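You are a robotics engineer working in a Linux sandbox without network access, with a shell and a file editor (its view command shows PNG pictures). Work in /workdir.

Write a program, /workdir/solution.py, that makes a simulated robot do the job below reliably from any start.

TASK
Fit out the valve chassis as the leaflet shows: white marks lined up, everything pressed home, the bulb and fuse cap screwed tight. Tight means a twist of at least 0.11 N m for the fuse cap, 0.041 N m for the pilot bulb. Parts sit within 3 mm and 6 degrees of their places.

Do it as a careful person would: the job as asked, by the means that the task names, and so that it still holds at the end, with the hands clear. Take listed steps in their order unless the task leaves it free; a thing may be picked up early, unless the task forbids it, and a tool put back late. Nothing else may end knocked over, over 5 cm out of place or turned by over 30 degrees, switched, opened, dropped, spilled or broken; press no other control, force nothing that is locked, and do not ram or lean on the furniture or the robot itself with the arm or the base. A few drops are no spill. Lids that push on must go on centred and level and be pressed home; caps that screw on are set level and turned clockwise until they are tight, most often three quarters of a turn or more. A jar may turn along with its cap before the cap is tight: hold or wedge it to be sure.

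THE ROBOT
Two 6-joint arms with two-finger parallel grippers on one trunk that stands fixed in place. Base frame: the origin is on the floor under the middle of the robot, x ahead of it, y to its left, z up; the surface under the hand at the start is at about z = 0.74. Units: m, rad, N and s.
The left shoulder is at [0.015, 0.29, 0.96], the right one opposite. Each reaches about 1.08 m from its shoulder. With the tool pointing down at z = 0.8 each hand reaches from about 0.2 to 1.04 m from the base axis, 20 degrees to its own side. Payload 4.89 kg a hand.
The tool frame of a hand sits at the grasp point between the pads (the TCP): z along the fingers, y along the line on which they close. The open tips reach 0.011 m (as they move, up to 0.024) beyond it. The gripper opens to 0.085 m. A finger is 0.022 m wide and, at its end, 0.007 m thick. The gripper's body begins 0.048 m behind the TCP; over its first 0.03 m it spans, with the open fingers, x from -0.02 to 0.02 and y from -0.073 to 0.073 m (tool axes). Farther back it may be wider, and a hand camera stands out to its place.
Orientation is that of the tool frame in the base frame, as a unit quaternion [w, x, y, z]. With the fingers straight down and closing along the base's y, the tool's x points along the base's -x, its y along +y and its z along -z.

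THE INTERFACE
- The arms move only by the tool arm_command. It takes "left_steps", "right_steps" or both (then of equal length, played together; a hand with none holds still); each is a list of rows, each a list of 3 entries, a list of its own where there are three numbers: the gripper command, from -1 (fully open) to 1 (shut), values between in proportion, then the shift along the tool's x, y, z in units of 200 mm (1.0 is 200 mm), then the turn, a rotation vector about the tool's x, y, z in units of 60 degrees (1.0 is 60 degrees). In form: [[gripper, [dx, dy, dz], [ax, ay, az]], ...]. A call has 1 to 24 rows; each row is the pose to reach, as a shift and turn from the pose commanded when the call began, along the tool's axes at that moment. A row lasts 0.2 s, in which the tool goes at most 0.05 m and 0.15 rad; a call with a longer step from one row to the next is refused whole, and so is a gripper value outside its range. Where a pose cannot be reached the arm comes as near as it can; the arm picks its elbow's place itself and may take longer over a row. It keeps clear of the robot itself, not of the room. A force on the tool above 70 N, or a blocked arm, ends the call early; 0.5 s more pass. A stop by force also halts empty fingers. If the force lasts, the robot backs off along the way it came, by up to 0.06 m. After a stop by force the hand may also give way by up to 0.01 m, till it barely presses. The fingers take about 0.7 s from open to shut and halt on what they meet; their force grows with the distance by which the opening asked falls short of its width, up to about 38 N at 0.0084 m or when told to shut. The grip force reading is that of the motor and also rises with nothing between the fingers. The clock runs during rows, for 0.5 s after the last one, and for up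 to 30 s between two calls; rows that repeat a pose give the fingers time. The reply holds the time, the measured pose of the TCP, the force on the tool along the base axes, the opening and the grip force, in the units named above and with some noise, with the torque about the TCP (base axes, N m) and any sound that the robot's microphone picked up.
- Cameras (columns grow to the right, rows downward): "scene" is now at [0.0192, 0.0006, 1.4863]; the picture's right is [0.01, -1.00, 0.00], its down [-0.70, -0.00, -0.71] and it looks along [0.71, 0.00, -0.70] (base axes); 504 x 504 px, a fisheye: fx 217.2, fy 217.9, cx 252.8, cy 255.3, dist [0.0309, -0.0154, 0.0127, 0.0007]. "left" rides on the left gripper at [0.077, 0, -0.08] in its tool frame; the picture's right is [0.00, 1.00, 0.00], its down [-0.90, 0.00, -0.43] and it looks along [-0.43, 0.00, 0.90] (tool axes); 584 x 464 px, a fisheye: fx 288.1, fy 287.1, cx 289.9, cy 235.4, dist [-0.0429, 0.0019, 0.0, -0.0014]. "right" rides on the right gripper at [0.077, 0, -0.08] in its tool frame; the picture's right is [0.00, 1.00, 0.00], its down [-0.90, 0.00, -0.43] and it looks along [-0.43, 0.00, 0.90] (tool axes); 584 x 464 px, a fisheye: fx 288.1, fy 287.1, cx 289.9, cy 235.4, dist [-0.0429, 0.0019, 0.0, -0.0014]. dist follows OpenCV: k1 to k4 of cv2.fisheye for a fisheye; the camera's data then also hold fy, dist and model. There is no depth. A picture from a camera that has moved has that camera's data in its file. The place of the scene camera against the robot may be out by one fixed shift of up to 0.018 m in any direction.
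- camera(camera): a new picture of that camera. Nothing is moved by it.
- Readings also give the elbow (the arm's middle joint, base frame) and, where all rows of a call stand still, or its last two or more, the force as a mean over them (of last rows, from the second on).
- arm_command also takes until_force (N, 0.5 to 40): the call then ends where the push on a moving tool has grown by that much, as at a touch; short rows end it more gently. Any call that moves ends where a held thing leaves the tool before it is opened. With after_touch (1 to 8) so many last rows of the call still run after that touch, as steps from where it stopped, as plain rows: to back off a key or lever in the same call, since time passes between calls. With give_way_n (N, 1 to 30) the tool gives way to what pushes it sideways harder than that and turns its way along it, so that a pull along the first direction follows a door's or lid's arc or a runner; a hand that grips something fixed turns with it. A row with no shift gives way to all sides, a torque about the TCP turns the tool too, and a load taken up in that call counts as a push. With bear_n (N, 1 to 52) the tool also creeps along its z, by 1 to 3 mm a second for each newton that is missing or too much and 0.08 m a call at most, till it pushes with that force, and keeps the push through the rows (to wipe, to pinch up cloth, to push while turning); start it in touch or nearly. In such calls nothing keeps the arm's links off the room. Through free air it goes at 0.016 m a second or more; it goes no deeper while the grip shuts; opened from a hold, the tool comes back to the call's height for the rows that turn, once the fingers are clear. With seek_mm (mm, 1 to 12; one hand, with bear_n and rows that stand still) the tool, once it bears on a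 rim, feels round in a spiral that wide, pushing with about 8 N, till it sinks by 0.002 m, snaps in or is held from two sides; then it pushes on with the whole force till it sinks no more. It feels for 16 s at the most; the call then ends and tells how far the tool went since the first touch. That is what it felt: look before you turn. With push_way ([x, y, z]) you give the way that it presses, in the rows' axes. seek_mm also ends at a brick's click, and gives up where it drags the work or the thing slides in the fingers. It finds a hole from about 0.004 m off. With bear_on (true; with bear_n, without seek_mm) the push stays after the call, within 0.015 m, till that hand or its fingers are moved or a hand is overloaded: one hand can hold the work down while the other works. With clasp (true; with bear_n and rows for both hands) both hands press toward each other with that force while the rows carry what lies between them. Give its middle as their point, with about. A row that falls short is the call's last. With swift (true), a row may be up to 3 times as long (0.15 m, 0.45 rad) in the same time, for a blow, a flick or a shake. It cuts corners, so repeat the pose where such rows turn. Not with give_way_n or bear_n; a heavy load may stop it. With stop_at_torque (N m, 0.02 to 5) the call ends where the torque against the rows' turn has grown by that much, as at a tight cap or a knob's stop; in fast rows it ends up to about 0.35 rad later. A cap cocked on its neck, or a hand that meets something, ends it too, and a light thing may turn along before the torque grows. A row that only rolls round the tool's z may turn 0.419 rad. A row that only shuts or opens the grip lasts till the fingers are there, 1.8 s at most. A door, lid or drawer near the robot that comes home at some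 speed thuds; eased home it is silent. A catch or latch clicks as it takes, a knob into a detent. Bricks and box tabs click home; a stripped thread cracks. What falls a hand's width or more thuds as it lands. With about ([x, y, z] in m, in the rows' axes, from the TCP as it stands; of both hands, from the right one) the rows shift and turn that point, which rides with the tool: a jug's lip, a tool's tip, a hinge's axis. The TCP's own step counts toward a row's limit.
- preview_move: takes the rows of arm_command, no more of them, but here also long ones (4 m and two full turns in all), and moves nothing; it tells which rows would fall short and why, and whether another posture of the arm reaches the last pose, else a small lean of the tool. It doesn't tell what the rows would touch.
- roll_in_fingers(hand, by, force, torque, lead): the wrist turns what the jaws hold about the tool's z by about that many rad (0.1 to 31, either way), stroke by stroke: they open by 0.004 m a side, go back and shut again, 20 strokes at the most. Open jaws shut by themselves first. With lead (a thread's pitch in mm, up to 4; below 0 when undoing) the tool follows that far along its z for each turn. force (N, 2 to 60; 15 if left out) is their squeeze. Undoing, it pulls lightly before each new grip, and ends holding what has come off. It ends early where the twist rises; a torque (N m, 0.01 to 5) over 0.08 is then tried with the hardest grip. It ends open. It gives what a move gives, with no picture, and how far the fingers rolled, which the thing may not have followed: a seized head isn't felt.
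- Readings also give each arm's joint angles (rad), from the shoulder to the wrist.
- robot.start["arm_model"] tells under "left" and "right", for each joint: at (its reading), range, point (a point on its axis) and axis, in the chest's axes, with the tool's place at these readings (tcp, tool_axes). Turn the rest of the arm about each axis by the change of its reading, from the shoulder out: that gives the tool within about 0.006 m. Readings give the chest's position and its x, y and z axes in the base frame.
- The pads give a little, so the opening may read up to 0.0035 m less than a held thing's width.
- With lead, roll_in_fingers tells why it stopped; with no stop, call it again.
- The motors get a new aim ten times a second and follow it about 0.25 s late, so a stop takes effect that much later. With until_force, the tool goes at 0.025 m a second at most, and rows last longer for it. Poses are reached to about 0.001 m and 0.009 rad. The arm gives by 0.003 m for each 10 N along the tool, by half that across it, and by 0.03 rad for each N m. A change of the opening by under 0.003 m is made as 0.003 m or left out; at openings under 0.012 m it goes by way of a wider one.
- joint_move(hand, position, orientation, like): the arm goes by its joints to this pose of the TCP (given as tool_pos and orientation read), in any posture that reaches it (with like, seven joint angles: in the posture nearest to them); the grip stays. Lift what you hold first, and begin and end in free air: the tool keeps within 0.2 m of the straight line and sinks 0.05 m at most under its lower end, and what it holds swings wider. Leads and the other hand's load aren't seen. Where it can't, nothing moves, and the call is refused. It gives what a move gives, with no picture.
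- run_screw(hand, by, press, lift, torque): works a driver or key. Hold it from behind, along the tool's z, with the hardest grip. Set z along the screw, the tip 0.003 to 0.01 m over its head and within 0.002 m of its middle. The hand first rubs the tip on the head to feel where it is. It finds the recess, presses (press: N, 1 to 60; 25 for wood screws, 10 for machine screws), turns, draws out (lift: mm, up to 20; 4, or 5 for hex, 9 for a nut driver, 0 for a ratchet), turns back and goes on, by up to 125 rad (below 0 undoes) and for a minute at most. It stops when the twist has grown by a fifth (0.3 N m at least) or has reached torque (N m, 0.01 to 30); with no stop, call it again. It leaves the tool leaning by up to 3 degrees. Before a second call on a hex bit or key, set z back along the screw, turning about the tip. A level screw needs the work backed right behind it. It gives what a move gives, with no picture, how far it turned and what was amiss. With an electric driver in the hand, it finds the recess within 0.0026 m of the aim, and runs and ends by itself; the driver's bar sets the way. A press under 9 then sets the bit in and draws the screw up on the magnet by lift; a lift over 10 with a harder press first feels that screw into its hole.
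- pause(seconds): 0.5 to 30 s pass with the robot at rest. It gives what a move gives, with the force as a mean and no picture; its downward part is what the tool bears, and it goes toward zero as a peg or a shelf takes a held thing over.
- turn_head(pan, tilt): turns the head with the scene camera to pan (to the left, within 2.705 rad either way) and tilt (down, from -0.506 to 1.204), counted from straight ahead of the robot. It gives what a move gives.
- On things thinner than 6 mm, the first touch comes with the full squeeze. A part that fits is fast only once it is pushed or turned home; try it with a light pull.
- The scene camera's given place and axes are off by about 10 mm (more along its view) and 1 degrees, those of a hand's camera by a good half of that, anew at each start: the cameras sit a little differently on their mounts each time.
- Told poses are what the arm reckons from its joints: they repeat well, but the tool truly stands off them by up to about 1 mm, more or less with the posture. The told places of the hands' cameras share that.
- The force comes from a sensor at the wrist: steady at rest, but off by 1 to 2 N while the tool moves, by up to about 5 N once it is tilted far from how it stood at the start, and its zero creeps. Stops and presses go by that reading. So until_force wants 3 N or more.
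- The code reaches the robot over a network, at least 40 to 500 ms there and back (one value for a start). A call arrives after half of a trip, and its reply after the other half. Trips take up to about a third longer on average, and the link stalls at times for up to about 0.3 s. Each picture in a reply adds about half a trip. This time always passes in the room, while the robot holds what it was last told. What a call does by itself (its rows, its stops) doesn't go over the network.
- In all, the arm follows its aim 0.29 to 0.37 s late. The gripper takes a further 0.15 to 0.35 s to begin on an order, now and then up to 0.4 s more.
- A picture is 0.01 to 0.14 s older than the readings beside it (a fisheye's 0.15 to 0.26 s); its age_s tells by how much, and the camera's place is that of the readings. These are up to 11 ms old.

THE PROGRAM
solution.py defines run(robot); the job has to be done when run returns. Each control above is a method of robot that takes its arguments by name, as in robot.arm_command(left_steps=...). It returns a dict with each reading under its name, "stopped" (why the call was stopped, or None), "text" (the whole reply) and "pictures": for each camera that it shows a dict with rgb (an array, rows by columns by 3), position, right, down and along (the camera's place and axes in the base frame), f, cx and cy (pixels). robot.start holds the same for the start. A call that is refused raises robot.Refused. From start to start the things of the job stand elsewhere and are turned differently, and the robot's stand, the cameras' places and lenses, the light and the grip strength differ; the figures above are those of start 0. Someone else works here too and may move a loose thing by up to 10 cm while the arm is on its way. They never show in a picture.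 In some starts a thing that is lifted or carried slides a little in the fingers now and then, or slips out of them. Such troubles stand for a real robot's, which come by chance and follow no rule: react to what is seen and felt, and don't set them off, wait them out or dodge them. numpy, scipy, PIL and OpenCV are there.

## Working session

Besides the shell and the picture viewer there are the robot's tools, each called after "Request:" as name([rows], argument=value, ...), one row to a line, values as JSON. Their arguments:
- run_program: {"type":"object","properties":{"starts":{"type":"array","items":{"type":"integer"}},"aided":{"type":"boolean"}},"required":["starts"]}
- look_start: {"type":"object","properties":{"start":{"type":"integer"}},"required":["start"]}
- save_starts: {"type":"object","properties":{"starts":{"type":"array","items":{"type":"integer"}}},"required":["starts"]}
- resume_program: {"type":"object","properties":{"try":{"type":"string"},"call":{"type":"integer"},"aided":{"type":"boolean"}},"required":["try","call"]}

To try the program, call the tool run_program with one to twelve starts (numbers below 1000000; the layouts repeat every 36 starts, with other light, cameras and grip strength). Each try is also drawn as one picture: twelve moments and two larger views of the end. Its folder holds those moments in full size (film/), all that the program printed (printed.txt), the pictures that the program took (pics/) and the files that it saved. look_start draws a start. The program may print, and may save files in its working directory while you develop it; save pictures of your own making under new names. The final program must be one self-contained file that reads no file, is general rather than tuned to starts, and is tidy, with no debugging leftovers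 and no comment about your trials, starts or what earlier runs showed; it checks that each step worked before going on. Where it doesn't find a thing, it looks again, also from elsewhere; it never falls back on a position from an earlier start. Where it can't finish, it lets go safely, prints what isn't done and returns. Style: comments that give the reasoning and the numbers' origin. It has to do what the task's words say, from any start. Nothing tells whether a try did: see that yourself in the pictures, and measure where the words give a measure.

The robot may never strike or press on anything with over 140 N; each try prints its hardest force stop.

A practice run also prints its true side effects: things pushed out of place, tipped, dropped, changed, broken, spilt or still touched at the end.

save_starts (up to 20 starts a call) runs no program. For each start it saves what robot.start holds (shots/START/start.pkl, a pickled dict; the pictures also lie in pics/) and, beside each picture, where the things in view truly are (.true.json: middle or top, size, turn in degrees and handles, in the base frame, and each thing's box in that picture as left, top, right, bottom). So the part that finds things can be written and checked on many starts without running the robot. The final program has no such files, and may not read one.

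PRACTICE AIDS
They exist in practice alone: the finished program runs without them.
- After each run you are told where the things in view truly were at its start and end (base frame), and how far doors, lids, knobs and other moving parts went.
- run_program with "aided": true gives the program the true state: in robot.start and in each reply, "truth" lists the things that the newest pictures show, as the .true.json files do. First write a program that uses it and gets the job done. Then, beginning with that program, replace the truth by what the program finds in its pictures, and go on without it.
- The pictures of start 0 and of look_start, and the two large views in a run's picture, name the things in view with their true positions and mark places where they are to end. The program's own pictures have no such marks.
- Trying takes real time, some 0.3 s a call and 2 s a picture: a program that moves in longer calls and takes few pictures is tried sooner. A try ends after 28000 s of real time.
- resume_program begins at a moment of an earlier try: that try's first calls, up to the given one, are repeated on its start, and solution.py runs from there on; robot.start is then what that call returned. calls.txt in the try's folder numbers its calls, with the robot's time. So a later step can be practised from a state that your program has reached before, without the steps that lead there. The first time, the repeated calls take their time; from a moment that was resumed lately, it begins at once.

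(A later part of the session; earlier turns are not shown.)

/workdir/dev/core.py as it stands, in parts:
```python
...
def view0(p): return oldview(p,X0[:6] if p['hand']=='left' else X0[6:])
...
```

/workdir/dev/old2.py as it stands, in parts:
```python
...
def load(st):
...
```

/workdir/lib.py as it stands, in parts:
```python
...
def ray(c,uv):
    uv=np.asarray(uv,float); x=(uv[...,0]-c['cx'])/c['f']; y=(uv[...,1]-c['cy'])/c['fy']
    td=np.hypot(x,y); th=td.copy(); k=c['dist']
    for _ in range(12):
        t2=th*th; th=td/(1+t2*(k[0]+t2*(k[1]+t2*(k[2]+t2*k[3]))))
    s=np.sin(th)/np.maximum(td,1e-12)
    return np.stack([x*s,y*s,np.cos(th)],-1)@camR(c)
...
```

View /workdir/tmp/a.png

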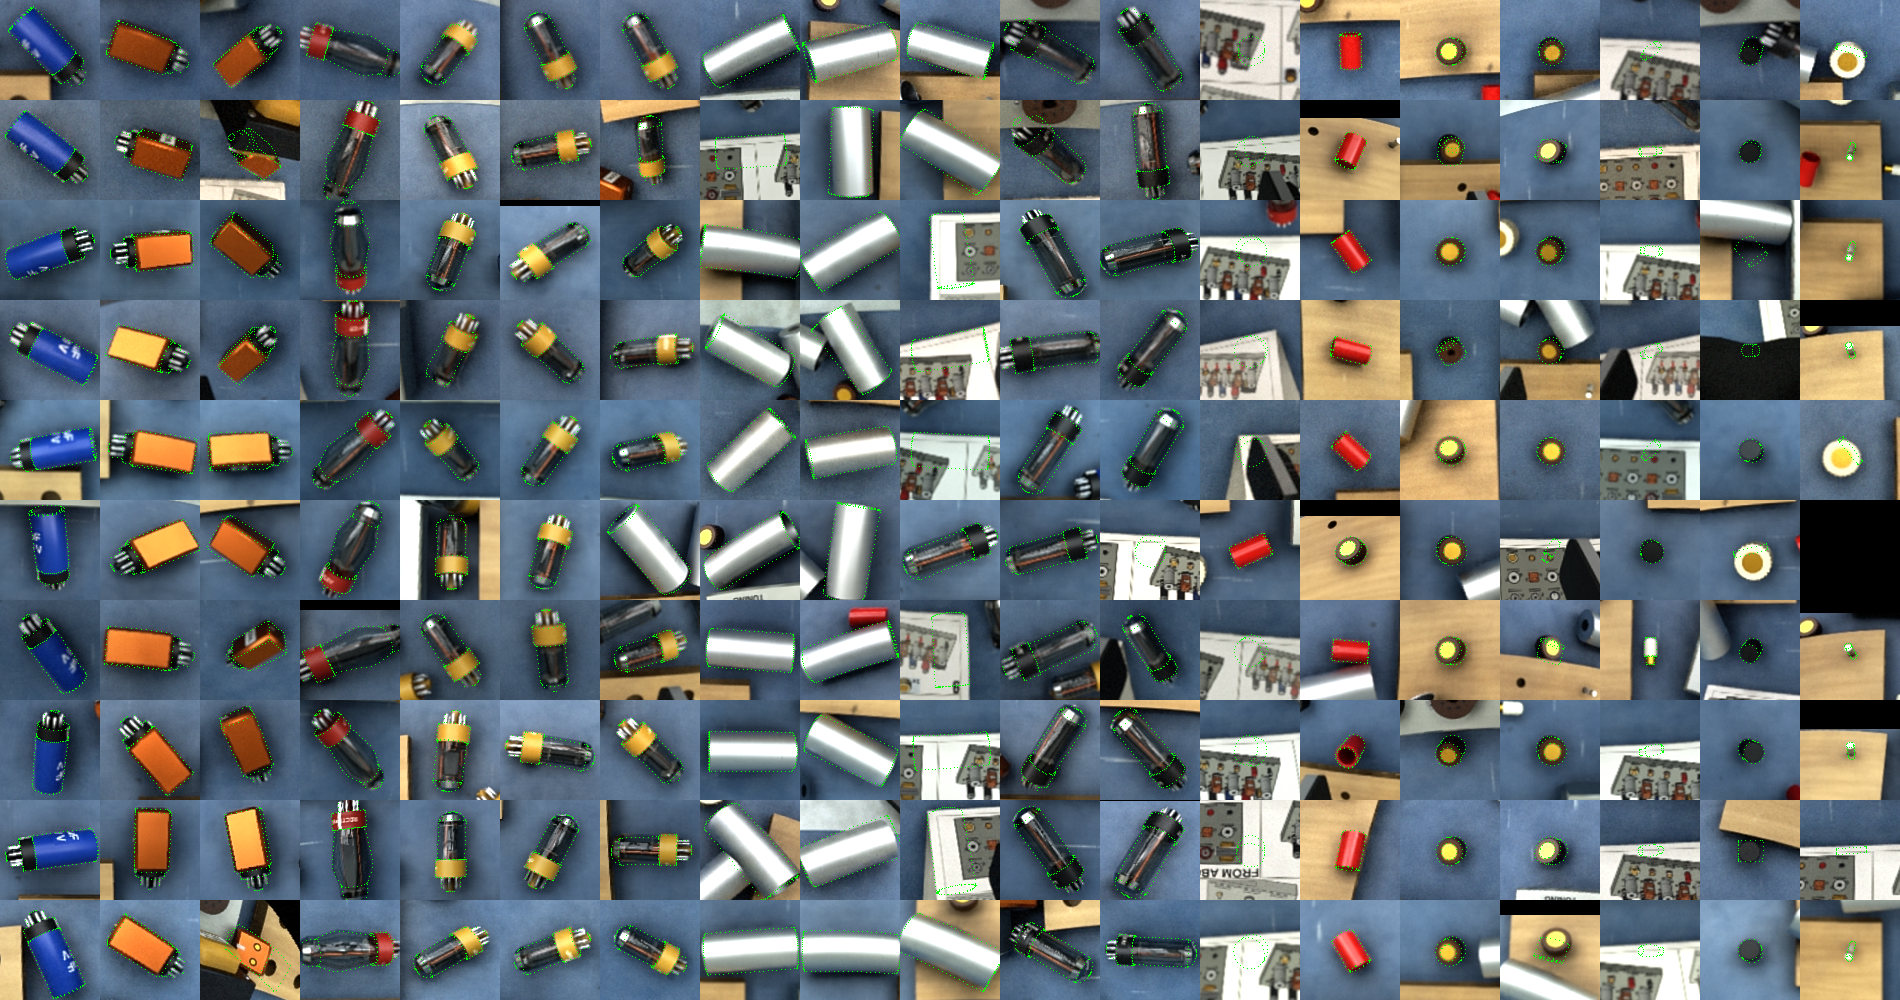

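```bash
cd /workdir; cat > /tmp/v.py <<'E'
import sys; sys.path.insert(0,'/workdir/dev'); sys.path.insert(0,'/workdir')
from core import *
import lib
P=pickle.load(open('runs/012_start0/pics.pkl','rb'))
def bp(p,uv,x):
    v=view0(p); M=inv(v.tool)@v.camera; c=dict(p); c['position']=M[:3,3]; c['right'],c['down'],c['along']=M[:3,:3].T
    d=lib.ray(c,np.array(uv)); return ((M[:3,3]+d*((x-M[0,3])/d[:,0])[:,None])[:,1:]*1000).round(1).tolist()
f=lambda a,b,k=0:((a-700*k)/2,(b+480)/2)
print(bp(P[2],[f(432,216),f(197,345),f(168,345),f(275,395),f(515,100),f(505,175)],0.0135))
print(bp(P[7],[f(1000,207,1),f(845,385,1),f(820,385,1),f(1090,200,1)],0.0135))
print(bp(P[0],[f(1535,240,2),f(1585,240,2),f(1470,445,2)],0.0135),bp(P[0],[f(1850,385,2),f(1960,395,2),f(1800,400,2)],0.017))
E
python /tmp/v.py
```

```text
[[-22.0, -28.3], [-53.7, -62.8], [-59.0, -64.9], [-38.0, -66.9], [-11.1, 5.7], [-10.8, -17.3]]
[[-46.5, -29.5], [-60.0, -73.7], [-64.7, -76.1], [-30.2, -25.3]]
[[-65.0, -39.2], [-55.5, -36.3], [-59.0, -77.2]] [[-11.9, -52.0], [-0.9, -52.4], [-16.7, -54.6]]
```

```bash
cd /workdir; ls -la src dev; wc -l src/*.py
```

```text
dev:
total 56
drwxr-xr-x  3 agent agent 4096 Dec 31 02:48 .
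drwxr-xr-x 10 agent agent 4096 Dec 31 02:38 ..
drwxr-xr-x  2 agent agent 4096 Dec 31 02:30 __pycache__
-rw-r--r--  1 agent agent  269 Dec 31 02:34 allpics.py
-rw-r--r--  1 agent agent 3189 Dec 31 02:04 ba0.py
-rw-r--r--  1 agent agent  926 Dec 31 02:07 cal.py
-rw-r--r--  1 agent agent 1959 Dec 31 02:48 colfit.py
-rw-r--r--  1 agent agent 2532 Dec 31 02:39 core.py
-rw-r--r--  1 agent agent 2114 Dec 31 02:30 exp.py
-rw-r--r--  1 agent agent 5895 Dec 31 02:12 kin0.py
-rw-r--r--  1 agent agent 1597 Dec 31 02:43 old1.py
-rw-r--r--  1 agent agent 2225 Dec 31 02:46 old2.py
-rw-r--r--  1 agent agent  208 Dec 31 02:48 setcol.py

src:
total 60
drwxr-xr-x  2 agent agent  4096 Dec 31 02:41 .
drwxr-xr-x 10 agent agent  4096 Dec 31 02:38 ..
-rw-r--r--  1 agent agent 10512 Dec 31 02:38 10_geometry.py
-rw-r--r--  1 agent agent  4632 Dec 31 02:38 20_robot_model.py
-rw-r--r--  1 agent agent  3821 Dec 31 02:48 30_things.py
-rw-r--r--  1 agent agent  5964 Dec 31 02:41 40_views.py
-rw-r--r--  1 agent agent  8056 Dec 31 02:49 45_colours.py
-rw-r--r--  1 agent agent  9946 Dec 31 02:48 50_finding.py
  261 src/10_geometry.py
   88 src/20_robot_model.py
   71 src/30_things.py
  115 src/40_views.py
  159 src/45_colours.py
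  198 src/50_finding.py
  892 total
```

```bash
cd /workdir; cat src/10_geometry.py src/20_robot_model.py
```

```text
import itertools
from functools import cached_property, lru_cache
from typing import NamedTuple

import cv2
import numpy as np
from scipy import ndimage
from scipy.spatial.transform import Rotation
from scipy.stats import qmc

MM = 0.001
DEG = np.pi / 180
X, Y, Z = np.eye(3)
RANDOM = np.random.default_rng(0)


# ---------------------------------------------------------------- geometry
# Poses are 4 x 4 matrices. These helpers also take whole stacks of them.

def norm(v):
    return np.linalg.norm(v, axis=-1)


def unit(v):
    v = np.asarray(v, float)
    return v / np.maximum(norm(v), 1e-12)[..., None]


def turn(vector):
    """Rotation matrix of a rotation vector."""
    vector = np.array(vector, float)
    return Rotation.from_rotvec(vector.reshape(-1, 3)).as_matrix().reshape(vector.shape[:-1] + (3, 3))


def turn_of(T):
    """Rotation vector of a pose or a rotation matrix."""
    R = T[..., :3, :3]
    return Rotation.from_matrix(R.reshape(-1, 3, 3)).as_rotvec().reshape(R.shape[:-1])


def pose(p=(0, 0, 0), R=np.eye(3)):
    p = np.asarray(p, float)
    T = np.zeros(np.broadcast_shapes(p.shape[:-1], R.shape[:-2]) + (4, 4))
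    T[..., :3, :3], T[..., :3, 3], T[..., 3, 3] = R, p, 1
    return T


def spin(axis, angle):
    return pose(R=turn(np.multiply.outer(angle, axis)))


def nudge(x):
    """Pose from six numbers: a shift and a rotation vector."""
    return pose(x[..., :3], turn(x[..., 3:6]))


def inv(T):
    return np.linalg.inv(T)


def place(T, points):
    """Points (n, 3) carried by the pose or poses T."""
    return points @ np.swapaxes(T[..., :3, :3], -1, -2) + T[..., None, :3, 3]


def axes(z, x):
    """Rotation with this z axis and its x axis as near to x as can be."""
    z = unit(z)
    x = unit(x - z * np.sum(z * x, -1, keepdims=True))
    z = np.broadcast_to(z, x.shape)
    return np.stack([x, np.cross(z, x), z], -1)


def level(heading):
    return np.stack([np.cos(heading), np.sin(heading), np.zeros_like(heading)], -1)


def grid(*values):
    """All combinations of the values, one flat array for each."""
    return [g.ravel() for g in np.meshgrid(*values, indexing="ij")]


def wrap(angle):
    return (angle + np.pi) % (2 * np.pi) - np.pi


# ---------------------------------------------------------------- shapes
# One description of each thing serves to find it, to measure it and to keep clear of it.

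class Solid(NamedTuple):
    """A box, or (with radii at its lower and upper end) a cone frustum about its z."""
    colour: str
    T: np.ndarray
    half: np.ndarray
    radii: tuple = None
    rims: tuple = (True, True)

    def radius(self, z):
        return np.mean(self.radii) + (self.radii[1] - self.radii[0]) * z / (2 * self.half[2])

    def gap(self, points):
        """Signed distance of the points from the surface."""
        p = (points - self.T[:3, 3]) @ self.T[:3, :3]
        if self.radii:
            h = self.half[2]
            d = np.stack([np.hypot(p[..., 0], p[..., 1]) - self.radius(np.clip(p[..., 2], -h, h)),
                          np.abs(p[..., 2]) - h], -1)
        else:
            d = np.abs(p) - self.half
        return norm(np.maximum(d, 0)) + np.minimum(d.max(-1), 0)

    def hit(self, eye, rays, grow):
        """Distance along each ray to the solid, grown by that much; infinite where it misses."""
        o, d = (eye - self.T[:3, 3]) @ self.T[:3, :3], rays @ self.T[:3, :3]
        d = np.where(np.abs(d) < 1e-9, 1e-9, d)
        half = np.maximum(self.half + grow, 0)
        ends = np.stack([(-half - o) / d, (half - o) / d])
        near, far = ends.min(0).max(1), ends.max(0).min(1)
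        if self.radii:
            a, b = np.sum(d[:, :2] ** 2, 1), d[:, :2] @ o[:2]
            root = b * b - a * (o[:2] @ o[:2] - max(min(self.radii) + grow, 0) ** 2)
            chord = np.sqrt(np.maximum(root, 0))
            near, far = np.maximum(near, (-b - chord) / a), np.minimum(far, (-b + chord) / a)
        return np.where((near < far) & (near > 0), near, np.inf)

    def faces(self):
        """Areas of the side and the two ends, or of the box's six faces."""
        x, y, z = self.half
        if self.radii:
            r0, r1 = self.radii
            return np.pi * np.array([(r0 + r1) * np.hypot(2 * z, r1 - r0), r0 * r0, r1 * r1])
        return 4 * np.repeat([y * z, x * z, x * y], 2)

    def on_face(self, face, u, v):
        """Points and normals on a face, for u and v between 0 and 1."""
        if not self.radii:
            normal = np.eye(3)[face // 2] * (1 if face % 2 else -1) + np.zeros((len(u), 1))
            p = np.insert(np.stack([2 * u - 1, 2 * v - 1], 1), face // 2, 0, 1)
            p = (p + normal) * self.half
        elif face == 0:
            z, out = (2 * v - 1) * self.half[2], level(2 * np.pi * u)
            p = out * self.radius(z)[:, None] + np.outer(z, Z)
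            normal = unit(out * 2 * self.half[2] + Z * (self.radii[0] - self.radii[1]))
        else:
            normal = Z * (1 if face == 2 else -1) + np.zeros((len(u), 1))
            p = level(2 * np.pi * u) * np.sqrt(v)[:, None] * self.radii[face - 1] + normal * self.half[2]
        return place(self.T, p), normal @ self.T[:3, :3].T

    def outline(self, eye, step):
        """Points and tangents along the edges and, seen from eye, along the limbs."""
        def spaced(length, least):
            n = max(least, int(length / step))
            return (np.arange(n) + 0.5) / n

        lines, found = [], []
        if self.radii:
            o, h = (eye - self.T[:3, 3]) @ self.T[:3, :3], self.half[2]
            for r, z, shows in zip(self.radii, (-h, h), self.rims):
                if shows:
                    out = level(2 * np.pi * spaced(2 * np.pi * r, 12))
                    found.append((out * r + Z * z, np.cross(Z, out)))
            cosine = self.radius(o[2]) / np.hypot(o[0], o[1])
            if abs(cosine) < 1 and h > 0.5 * MM:
                for side in (-1, 1):
                    out = level(np.arctan2(o[1], o[0]) + side * np.arccos(cosine))
                    lines.append((out * self.radii[0] - Z * h, out * self.radii[1] + Z * h))
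        else:
            corners = np.array(list(itertools.product((-1, 1), repeat=3)))
            lines = [(a * self.half, b * self.half) for a, b in itertools.combinations(corners, 2)
                     if np.sum(a != b) == 1 and norm((a - b) * self.half) > 2.5 * MM]
        for a, b in lines:
            along = spaced(norm(b - a), 2)[:, None]
            found.append((a + along * (b - a), unit(b - a) + 0 * along))
        if not found:
            return np.zeros((0, 3)), np.zeros((0, 3))
        points, tangents = map(np.vstack, zip(*found))
        return place(self.T, points), tangents @ self.T[:3, :3].T


def box(colour, xs, ys, zs, T=np.eye(4)):
    """A box between these limits, in mm."""
    limits = np.array([xs, ys, zs]) * MM
    return Solid(colour, T @ pose(limits.mean(1)), np.ptp(limits, axis=1) / 2)


def rod(colour, zs, radius, at=(0, 0), top_radius=None, rims=(True, True)):
    """An upright cylinder or frustum, in mm."""
    radii = (radius * MM, (top_radius or radius) * MM)
    half = np.array([max(radii), max(radii), (zs[1] - zs[0]) * MM / 2])
    return Solid(colour, pose(np.array([*at, np.mean(zs)]) * MM), half, radii, rims)


def lathe(colour, *profile):
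    """Frustums through the (z, radius) points of a smooth profile, in mm."""
    last = len(profile) - 2
    return [rod(colour, (a[0], b[0]), a[1], top_radius=b[1], rims=(i == 0, i == last))
            for i, (a, b) in enumerate(zip(profile, profile[1:]))]


def bar(a, b, half_x, half_y):
    """A box from point a to point b, in mm, with its x near the frame's."""
    a, b = np.array(a, float), np.array(b, float)
    return box("robot", (-half_x, half_x), (-half_y, half_y), (0, norm(b - a)), pose(a * MM, axes(b - a, X)))


class Shape:
    def __init__(self, *solids):
        self.solids = solids
        self.centres = np.array([s.T[:3, 3] for s in solids])
        self.sizes = np.array([norm(s.half) for s in solids])

    def gap(self, points, within=np.inf):
        """Distance of each point from the shape; distances over `within` may be given as that."""
        gaps = np.full(points.shape[:-1], within)
        flat = points.reshape(-1, 3)
        low, high = flat.min(0), flat.max(0)
        away = norm(np.clip(self.centres, low, high) - self.centres) - self.sizes
        for solid in itertools.compress(self.solids, away < within):
            gaps = np.minimum(gaps, solid.gap(points))
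        return gaps

    def hits(self, eye, rays, grow=0.0):
        """For each solid: the rays that pass near it and their distances to it."""
        for solid, centre, size in zip(self.solids, self.centres, self.sizes + abs(grow)):
            d = centre - eye
            cone = np.sqrt(d @ d - size * size) if d @ d > size * size else -np.inf
            near = np.flatnonzero(rays @ d.astype(rays.dtype) > cone)
            if len(near):
                yield solid, near, solid.hit(eye, rays[near], grow)

    @cached_property
    def skin(self):
        """Evenly spread points of the outer surface: places, normals, colours, and their whole area.

        They come from a Halton sequence, so that the first few hundred are evenly spread too."""
        faces = [(s, f) for s in self.solids for f in range(len(s.faces()))]
        bounds = np.cumsum(np.concatenate([[0]] + [s.faces() for s in self.solids]))
        u, v = qmc.Halton(2, scramble=False).random(3000).T
        v = v * bounds[-1]
        points, normals, colours = np.zeros((len(u), 3)), np.zeros((len(u), 3)), np.zeros(len(u), int)
        for (solid, face), low, high in zip(faces, bounds, bounds[1:]):
            on = (v >= low) & (v < high)
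            points[on], normals[on] = solid.on_face(face, u[on], (v[on] - low) / (high - low))
            colours[on] = COLOUR[solid.colour]
        outer = self.gap(points + normals * 0.05 * MM) > 0
        return (points[outer].astype(np.float32), normals[outer].astype(np.float32), colours[outer],
                bounds[-1] * outer.mean())


class Thing:
    """A shape at a pose in the room."""

    def __init__(self, name, shape, T):
        self.name, self.shape, self.T = name, shape, T

    def gap(self, points, within=np.inf):
        return self.shape.gap((points - self.T[:3, 3]) @ self.T[:3, :3], within)

    def hits(self, eye, rays, grow=0.0):
        R = self.T[:3, :3]
        return self.shape.hits((eye - self.T[:3, 3]) @ R, rays @ R.astype(rays.dtype), grow)


# ---------------------------------------------------------------- the robot's body
# Link lengths and joint ranges are those of robot.start["arm_model"]; the ranges are narrowed
# so that the elbow and the wrist stay clear of their stretched (singular) postures.

SIDE = {"left": 1, "right": -1}
OTHER = {"left": "right", "right": "left"}
UPPER_ARM, FOREARM, WRIST_OFFSET, WRIST, HAND = 0.425, 0.392, 0.134, 0.100, 0.242
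JOINT_LOW = np.array([-1.5, -1.0, 0.30, -0.3, 0.25, -2.93])
JOINT_HIGH = np.array([1.5, 1.75, 2.65, 4.6, 2.75, 2.93])
FULL_OPENING = 0.085


def shoulder(hand):
    return np.array([0.06, 0.42 * SIDE[hand], 0.96])


def forward(hand, q):
    """Tool pose at the joint angles q, and the ends of the arm's links as (a, b, radius)."""
    s = SIDE[hand]
    swing, lift, elbow, pitch, yaw, roll = np.moveaxis(q, -1, 0)[..., None]
    out = level(-s * swing[..., 0])
    inward = -s * np.cross(Z, out)
    slope = lift + elbow - pitch
    ahead, down = out * np.cos(slope) - Z * np.sin(slope), -Z * np.cos(slope) - out * np.sin(slope)
    knee = shoulder(hand) + UPPER_ARM * (np.sin(lift) * out + np.cos(lift) * Z)
    cuff = knee + FOREARM * (np.sin(lift + elbow) * out + np.cos(lift + elbow) * Z)
    bend = cuff + WRIST_OFFSET * inward
    wrist = bend + WRIST * ahead
    z = down * np.sin(yaw) + inward * np.cos(yaw)
    x = -ahead * np.cos(roll) + s * np.cross(z, ahead) * np.sin(roll)
    links = [(shoulder(hand) + 0.138 * inward, knee + 0.138 * inward, 0.06),
             (knee - 0.02 * inward, knee + 0.16 * inward, 0.065), (knee, cuff, 0.048),
             (cuff - 0.02 * inward, bend, 0.048), (bend - 0.02 * ahead, wrist, 0.048),
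             (wrist - 0.02 * z, wrist + 0.085 * z, 0.046)]
    return pose(wrist + HAND * z, axes(z, x)), links


def inverse(hand, T):
    """Joint angles, elbow up, for the tool poses T; NaN where the arm can't take them."""
    s, z = SIDE[hand], T[..., :3, 2]
    wrist = T[..., :3, 3] - HAND * z - shoulder(hand)
    with np.errstate(invalid="ignore", divide="ignore"):
        heading = np.arctan2(wrist[..., 1], wrist[..., 0]) + s * np.arcsin(WRIST_OFFSET / norm(wrist[..., :2]))
        out = level(heading)
        yaw = np.arccos(np.clip(np.sum(z * -s * np.cross(Z, out), -1), -1, 1))
        slope = np.arctan2(-np.sum(z * out, -1), -z[..., 2])
        ahead = out * np.cos(slope)[..., None] - Z * np.sin(slope)[..., None]
        r, h = np.sum((wrist - WRIST * ahead) * out, -1), (wrist - WRIST * ahead)[..., 2]
        elbow = np.arccos((r * r + h * h - UPPER_ARM ** 2 - FOREARM ** 2) / (2 * UPPER_ARM * FOREARM))
        lift = np.arctan2(r, h) - np.arctan2(FOREARM * np.sin(elbow), UPPER_ARM + FOREARM * np.cos(elbow))
        x = T[..., :3, 0]
        roll = s * np.arctan2(np.sum(np.cross(ahead, x) * z, -1), -np.sum(ahead * x, -1))
        return np.stack([-s * heading, lift, elbow, lift + elbow - slope, yaw, roll], -1)


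def room_in_joints(q):
    """How far the joint nearest to a limit is from it; negative beyond it or out of reach."""
    return np.nan_to_num(np.minimum(q - JOINT_LOW, JOINT_HIGH - q).min(-1), nan=-1.0)


def tip_reach(opening):
    """How far the finger tips stand beyond the TCP: they swing on 57.5 mm links (11 to 24 mm)."""
    return np.sqrt(0.0575 ** 2 - (0.037 - (FULL_OPENING - opening) / 2) ** 2) - 0.033


@lru_cache(maxsize=None)
def hand_shape(opening_mm):
    """The gripper in its tool frame, from the task's figures and from side views of it."""
    y, tip = opening_mm / 2, tip_reach(opening_mm * MM) / MM
    swing = np.arcsin((y - 5.5) / 57.5)
    crank = np.array([30.6 + 31.5 * np.cos(0.7 - swing), -83.5 + 31.5 * np.sin(0.57 - swing)])
    solids = [box("robot", (-17, 17), (-38, 38), (-100, -75)), box("robot", (-17, 17), (-22, 22), (-75, -67)),
              rod("robot", (-160, -96), 39), box("robot", (-52, -26), (-16, 16), (-116, -80)),
              bar((35, 0, -117), (72, 0, -100), 6, 8), bar((89, 0, -107), (77, 0, -80), 15, 15)]
    for s in (-1, 1):
        solids += [box("robot", (-11, 11), (s * y, s * (y + 7.5)), (tip - 38, tip)),
                   bar((0, s * (y + 6), tip - 20), (0, s * (y + 9), tip - 46), 11, 4.5),
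                   bar((0, s * (y + 2), tip - 42), (0, s * (y + 31), tip - 53), 13.5, 6),
                   bar((0, s * 13, -78), (0, s * (y + 7), tip - 42), 19.5, 6),
                   bar((0, s * (y + 25), tip - 49), (0, s * crank[0], crank[1] - 4), 13.5, 6.5),
                   bar((0, s * 30, -84), (0, s * crank[0], crank[1]), 13.5, 7)]
    return Shape(*solids)


def gripper(opening):
    return hand_shape(int(round(np.clip(opening, 0, FULL_OPENING) / MM)))
```

```bash
cd /workdir; cat src/30_things.py src/40_views.py
```

```text
# ---------------------------------------------------------------- the things of the job
# Sizes in mm, measured in close pictures. A part's frame has its origin at the end that goes
# in first, z along the part and -y toward its white mark.

BENCH_TOP = 0.74
DECK, SOCKET_TOP = 40, 54.5


def plug(colour, radius, top):
    return [rod("pins", (2, 14), 9.3, rims=(False, False)), rod(colour, (0, 14), 3.9, rims=(True, False)),
            rod(colour, (14, top), radius)]


SHAPES = {
    "rectifier": Shape(*plug("red", 16, 30), *lathe("glass", (30, 14), (47, 16.8), (64, 19.5), (72, 18), (84, 13)),
                       *lathe("mirror", (84, 13), (96, 12), (103, 5))),
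    "capacitor": Shape(*plug("black", 15.5, 26), rod("blue", (26, 83), 16), rod("mirror", (83, 84), 14)),
    "output valve": Shape(*plug("black", 16, 30), rod("glass", (30, 86), 14.5),
                          *lathe("mirror", (86, 14.5), (92.5, 10.5), (95, 3))),
    "small valve": Shape(*plug("yellow", 14.5, 30), rod("glass", (30, 67), 13),
                         *lathe("mirror", (67, 13), (73.5, 9.5), (76, 3))),
    "coil": Shape(*plug("black", 14, 22), box("copper", (-15.5, 15.5), (-15.5, 15.5), (22, 76))),
    "can": Shape(rod("dark", (0, 0.3), 18), rod("silver", (0.3, 80.7), 19), rod("mirror", (80.7, 81), 18)),
    "bulb": Shape(rod("brass", (0, 8), 4), *lathe("cream", (8, 6), (22, 6), (27, 4.5))),
    "fuse": Shape(rod("steel", (0, 32), 3)),
    "hood": Shape(rod("maroon", (0, 0.3), 9.5), rod("red", (0.3, 34), 10.5)),
    "fuse cap": Shape(rod("black", (0, 21), 10)),
    "small knob": Shape(rod("brown", (0, 17.7), 13), rod("brass", (17.7, 18), 7.8)),
    "tuning knob": Shape(rod("cream", (0, 17.7), 16.5), rod("brass", (17.7, 18), 10)),
}

# Places on the chassis: x to the right and y to the back of one who reads its labels.
PLAIN_SOCKETS = [(-62, 66), (0, 66), (62, 66), (124, 66), (-62, 0), (62, 0)]
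SKIRTED_SOCKETS = [(-124, 0), (0, 0), (124, 0)]
FUSE_HOLDER, LAMP_HOLDER, SHAFTS = (-128, -66), (-68, -66), [(0, -66), (62, -66), (124, -66)]


def chassis_solids():
    yield box("side", (-166, 166), (-98, 98), (0, DECK - 0.5))
    yield box("deck", (-166, 166), (-98, 98), (DECK - 0.5, DECK))
    for x, y in PLAIN_SOCKETS + SKIRTED_SOCKETS:
        if (x, y) in SKIRTED_SOCKETS:
            yield rod("deck", (DECK, SOCKET_TOP - 2), 17, (x, y))
        yield rod("socket", (SOCKET_TOP - 2 if (x, y) in SKIRTED_SOCKETS else DECK, SOCKET_TOP), 17, (x, y))
        yield rod("black", (SOCKET_TOP, SOCKET_TOP + 0.1), 4.3, (x, y), rims=(False, True))
        yield box("paper", (x - 1.75, x + 1.75), (y - 16.9, y - 9.9), (SOCKET_TOP, SOCKET_TOP + 0.3))
    yield box("black", (-156, -92), (50, 75), (DECK, 94.5))
    yield box("yellow", (-143, -104), (37, 88), (48, 86))
    yield rod("black", (DECK, 61), 7, FUSE_HOLDER)
    yield rod("black", (DECK, 43), 11, LAMP_HOLDER)
    yield rod("steel", (43, 55.5), 8.2, LAMP_HOLDER)
    for at in SHAFTS:
        yield rod("brass", (DECK, 42), 7, at)
        yield rod("steel", (42, 55.5), 2.7, at)


SHAPES["chassis"] = Shape(*chassis_solids())
SHAPES["rack"] = Shape(box("wood", (-93, 93), (-93, 93), (0, 20)),
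                       *[rod("hole", (20, 20.1), 10.5, at, rims=(False, True))
                         for at in itertools.product((-62, 0, 62), repeat=2)])
SHAPES["board"] = Shape(box("wood", (-93, 93), (-93, 93), (0, 16)))
# An A3 sheet that leans back by 19 degrees on a like sheet; x points away from the reader.
SHAPES["leaflet"] = Shape(*[box("paper", (-2, 2), (-210, 210), (0, 297), pose(X * x * MM, turn(Y * lean * DEG)))
                            for x, lean in ((-97, 19), (97, -19))],
                          box("bench", (-90, 90), (-205, 205), (0, 12)))


def length_of(name):
    return max(s.T[2, 3] + s.half[2] for s in SHAPES[name].solids)


# ---------------------------------------------------------------- pictures

class View:
    """A hand camera's picture, with where that hand stood and what of the robot may be in it."""

    def __init__(self, picture, hand, tool, mount, body):
        self.rgb = np.asarray(picture["rgb"])
        self.focal = np.array([picture["f"], picture["fy"]], np.float32)
        self.centre = np.array([picture["cx"], picture["cy"]], np.float32)
        self.dist = [float(k) for k in picture["dist"]]
        self.hand, self.tool, self.camera, self.body = hand, tool, tool @ mount, body

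    def stretch(self, angle):
        k, a2 = self.dist, angle * angle
        return 1 + a2 * (k[0] + a2 * (k[1] + a2 * (k[2] + a2 * k[3])))

    def pixels(self, p):
        """Fisheye projection of points in the camera's frame."""
        r = np.sqrt(p[..., 0] ** 2 + p[..., 1] ** 2) + 1e-9
        angle = np.minimum(np.arctan2(r, p[..., 2]), 1.4)
        return p[..., :2] * (angle * self.stretch(angle) / r)[..., None] * self.focal + self.centre

    def inside(self, uv):
        """The picture ends at its frame and at the lens's image circle."""
        height, width = self.rgb.shape[:2]
        u, v = uv[..., 0], uv[..., 1]
        return ((u > 1) & (u < width - 2) & (v > 1) & (v < height - 2)
                & ((u - self.centre[0]) ** 2 + (v - self.centre[1]) ** 2 < (width / 2 - 8) ** 2))

    def sample(self, uv):
        return cv2.remap(self.rgb.astype(np.float32), uv.astype(np.float32), None, cv2.INTER_LINEAR)


def unhidden(eye, points, solid_things, body):
    """Which points the eye sees. Things are shrunk a little, as the points lie on them; the robot is grown."""
    distance = norm(points - eye)
    rays, seen = (points - eye) / distance[:, None], np.ones(len(points), bool)
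    for things, grow in ((solid_things, -0.25 * MM), (body, 1.5 * MM)):
        for thing in things:
            for _, near, depth in thing.hits(eye, rays, grow):
                seen[near[depth < distance[near]]] = False
    return seen


def find_edges(view, uv, normals, reach, slide):
    """For outline points: how far along its normal the picture's edge lies (px), and how clear it is.

    With slide, the outline as a whole may first move by that many pixels to where it fits best."""
    steps = np.arange(-(reach + 1.5 * slide) - 1, reach + 1.5 * slide + 1.01, 0.5)
    tangents = normals[:, ::-1] * [-1, 1]
    across = uv[:, None] + steps[:, None] * normals[:, None]
    profile = sum(view.sample(across + k * tangents[:, None]) for k in (-1, 0, 1)) / 3
    slope = norm(ndimage.gaussian_filter1d(profile, 1.6, axis=1, order=1))
    clear = slope / (slope + 0.03 * profile.mean(2) + 2.0)
    expected = np.zeros(len(uv))
    if slide:
        shifts = np.stack(grid(*[np.arange(-slide, slide + 1.0)] * 2), 1)
        index = np.rint((shifts @ normals.T - steps[0]) * 2).astype(int)
        soft = ndimage.gaussian_filter1d(clear ** 2, reach / 2, axis=1)
        expected = normals @ shifts[soft[np.arange(len(uv)), index].sum(1).argmax()]
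    peak = np.zeros(slope.shape, bool)
    peak[:, 1:-1] = (slope[:, 1:-1] >= slope[:, :-2]) & (slope[:, 1:-1] > slope[:, 2:])
    merit = peak * clear * np.maximum(1 - ((steps - expected[:, None]) / (reach + 0.5)) ** 2, 0)
    best, rows = np.clip(merit.argmax(1), 1, len(steps) - 2), np.arange(len(uv))
    before, at, after = (slope[rows, best + k] for k in (-1, 0, 1))
    offset = steps[best] + 0.25 * (before - after) / np.minimum(before - 2 * at + after, -1e-6)
    found = merit[rows, best] > 0
    return np.where(found, offset, 0), np.where(found, clear[rows, best], 0)


class EdgeFit(NamedTuple):
    x: np.ndarray
    support: np.ndarray  # for each view: the share of the outline that lies on an edge


def fit_edges(views, shape, locate, spread, slide, reaches=(4, 3, 2, 1.5), step=3 * MM, others=()):
    """Least squares on edges: the numbers x that lay the shape's outline on the pictures' edges.

    locate(x, view) gives the poses of the camera and of the shape; x = 0 is the first guess and
    spread its uncertainty. Edges are searched anew, and nearer by, in each round."""
    def seen(x, view, points):
        camera, T = locate(x, view)
        return view.pixels(place(inv(camera) @ T, points))

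    def misfit(x):
        return np.concatenate([np.sum((seen(x, v, points) - goal) * normals, 1)
                               for v, points, goal, normals, _ in matches])

    x, spread = np.zeros(len(spread)), np.asarray(spread)
    for reach in reaches:
        matches = []
        for view in views:
            camera, T = locate(x, view)
            eye = (inv(T) @ camera)[:3, 3]
            points, tangents = map(np.vstack, zip(*(s.outline(eye, step) for s in shape.solids)))
            keep = view.inside(seen(x, view, points)) & unhidden(
                camera[:3, 3], place(T, points), [Thing("", shape, T), *others], view.body)
            points, tangents = points[keep], tangents[keep]
            if len(points) < 8:
                return EdgeFit(x, np.zeros(len(views)))
            uv = seen(x, view, points)
            normals = unit(seen(x, view, points + 0.1 * MM * tangents) - uv)[:, ::-1] * [-1, 1]
            offset, clear = find_edges(view, uv, normals, reach, slide)
            matches.append((view, points, uv + offset[:, None] * normals, normals, clear ** 2))
        clear = np.concatenate([m[4] for m in matches])
        for scale in (reach + slide, reach / 2, reach / 4, reach / 4):
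            r = misfit(x)
            J = np.stack([(misfit(x + 1e-5 * e) - r) / 1e-5 for e in np.eye(len(x))], 1)
            weight = clear / (1 + (r / scale) ** 2)
            x = x - np.linalg.solve(J.T * weight @ J + np.diag(spread ** -2.0), J.T * weight @ r + x / spread ** 2)
        slide = 0
    good = np.split((np.abs(misfit(x)) < 0.8) & (clear > 0.1), np.cumsum([len(m[1]) for m in matches])[:-1])
    return EdgeFit(x, np.array([g.mean() for g in good]))
```

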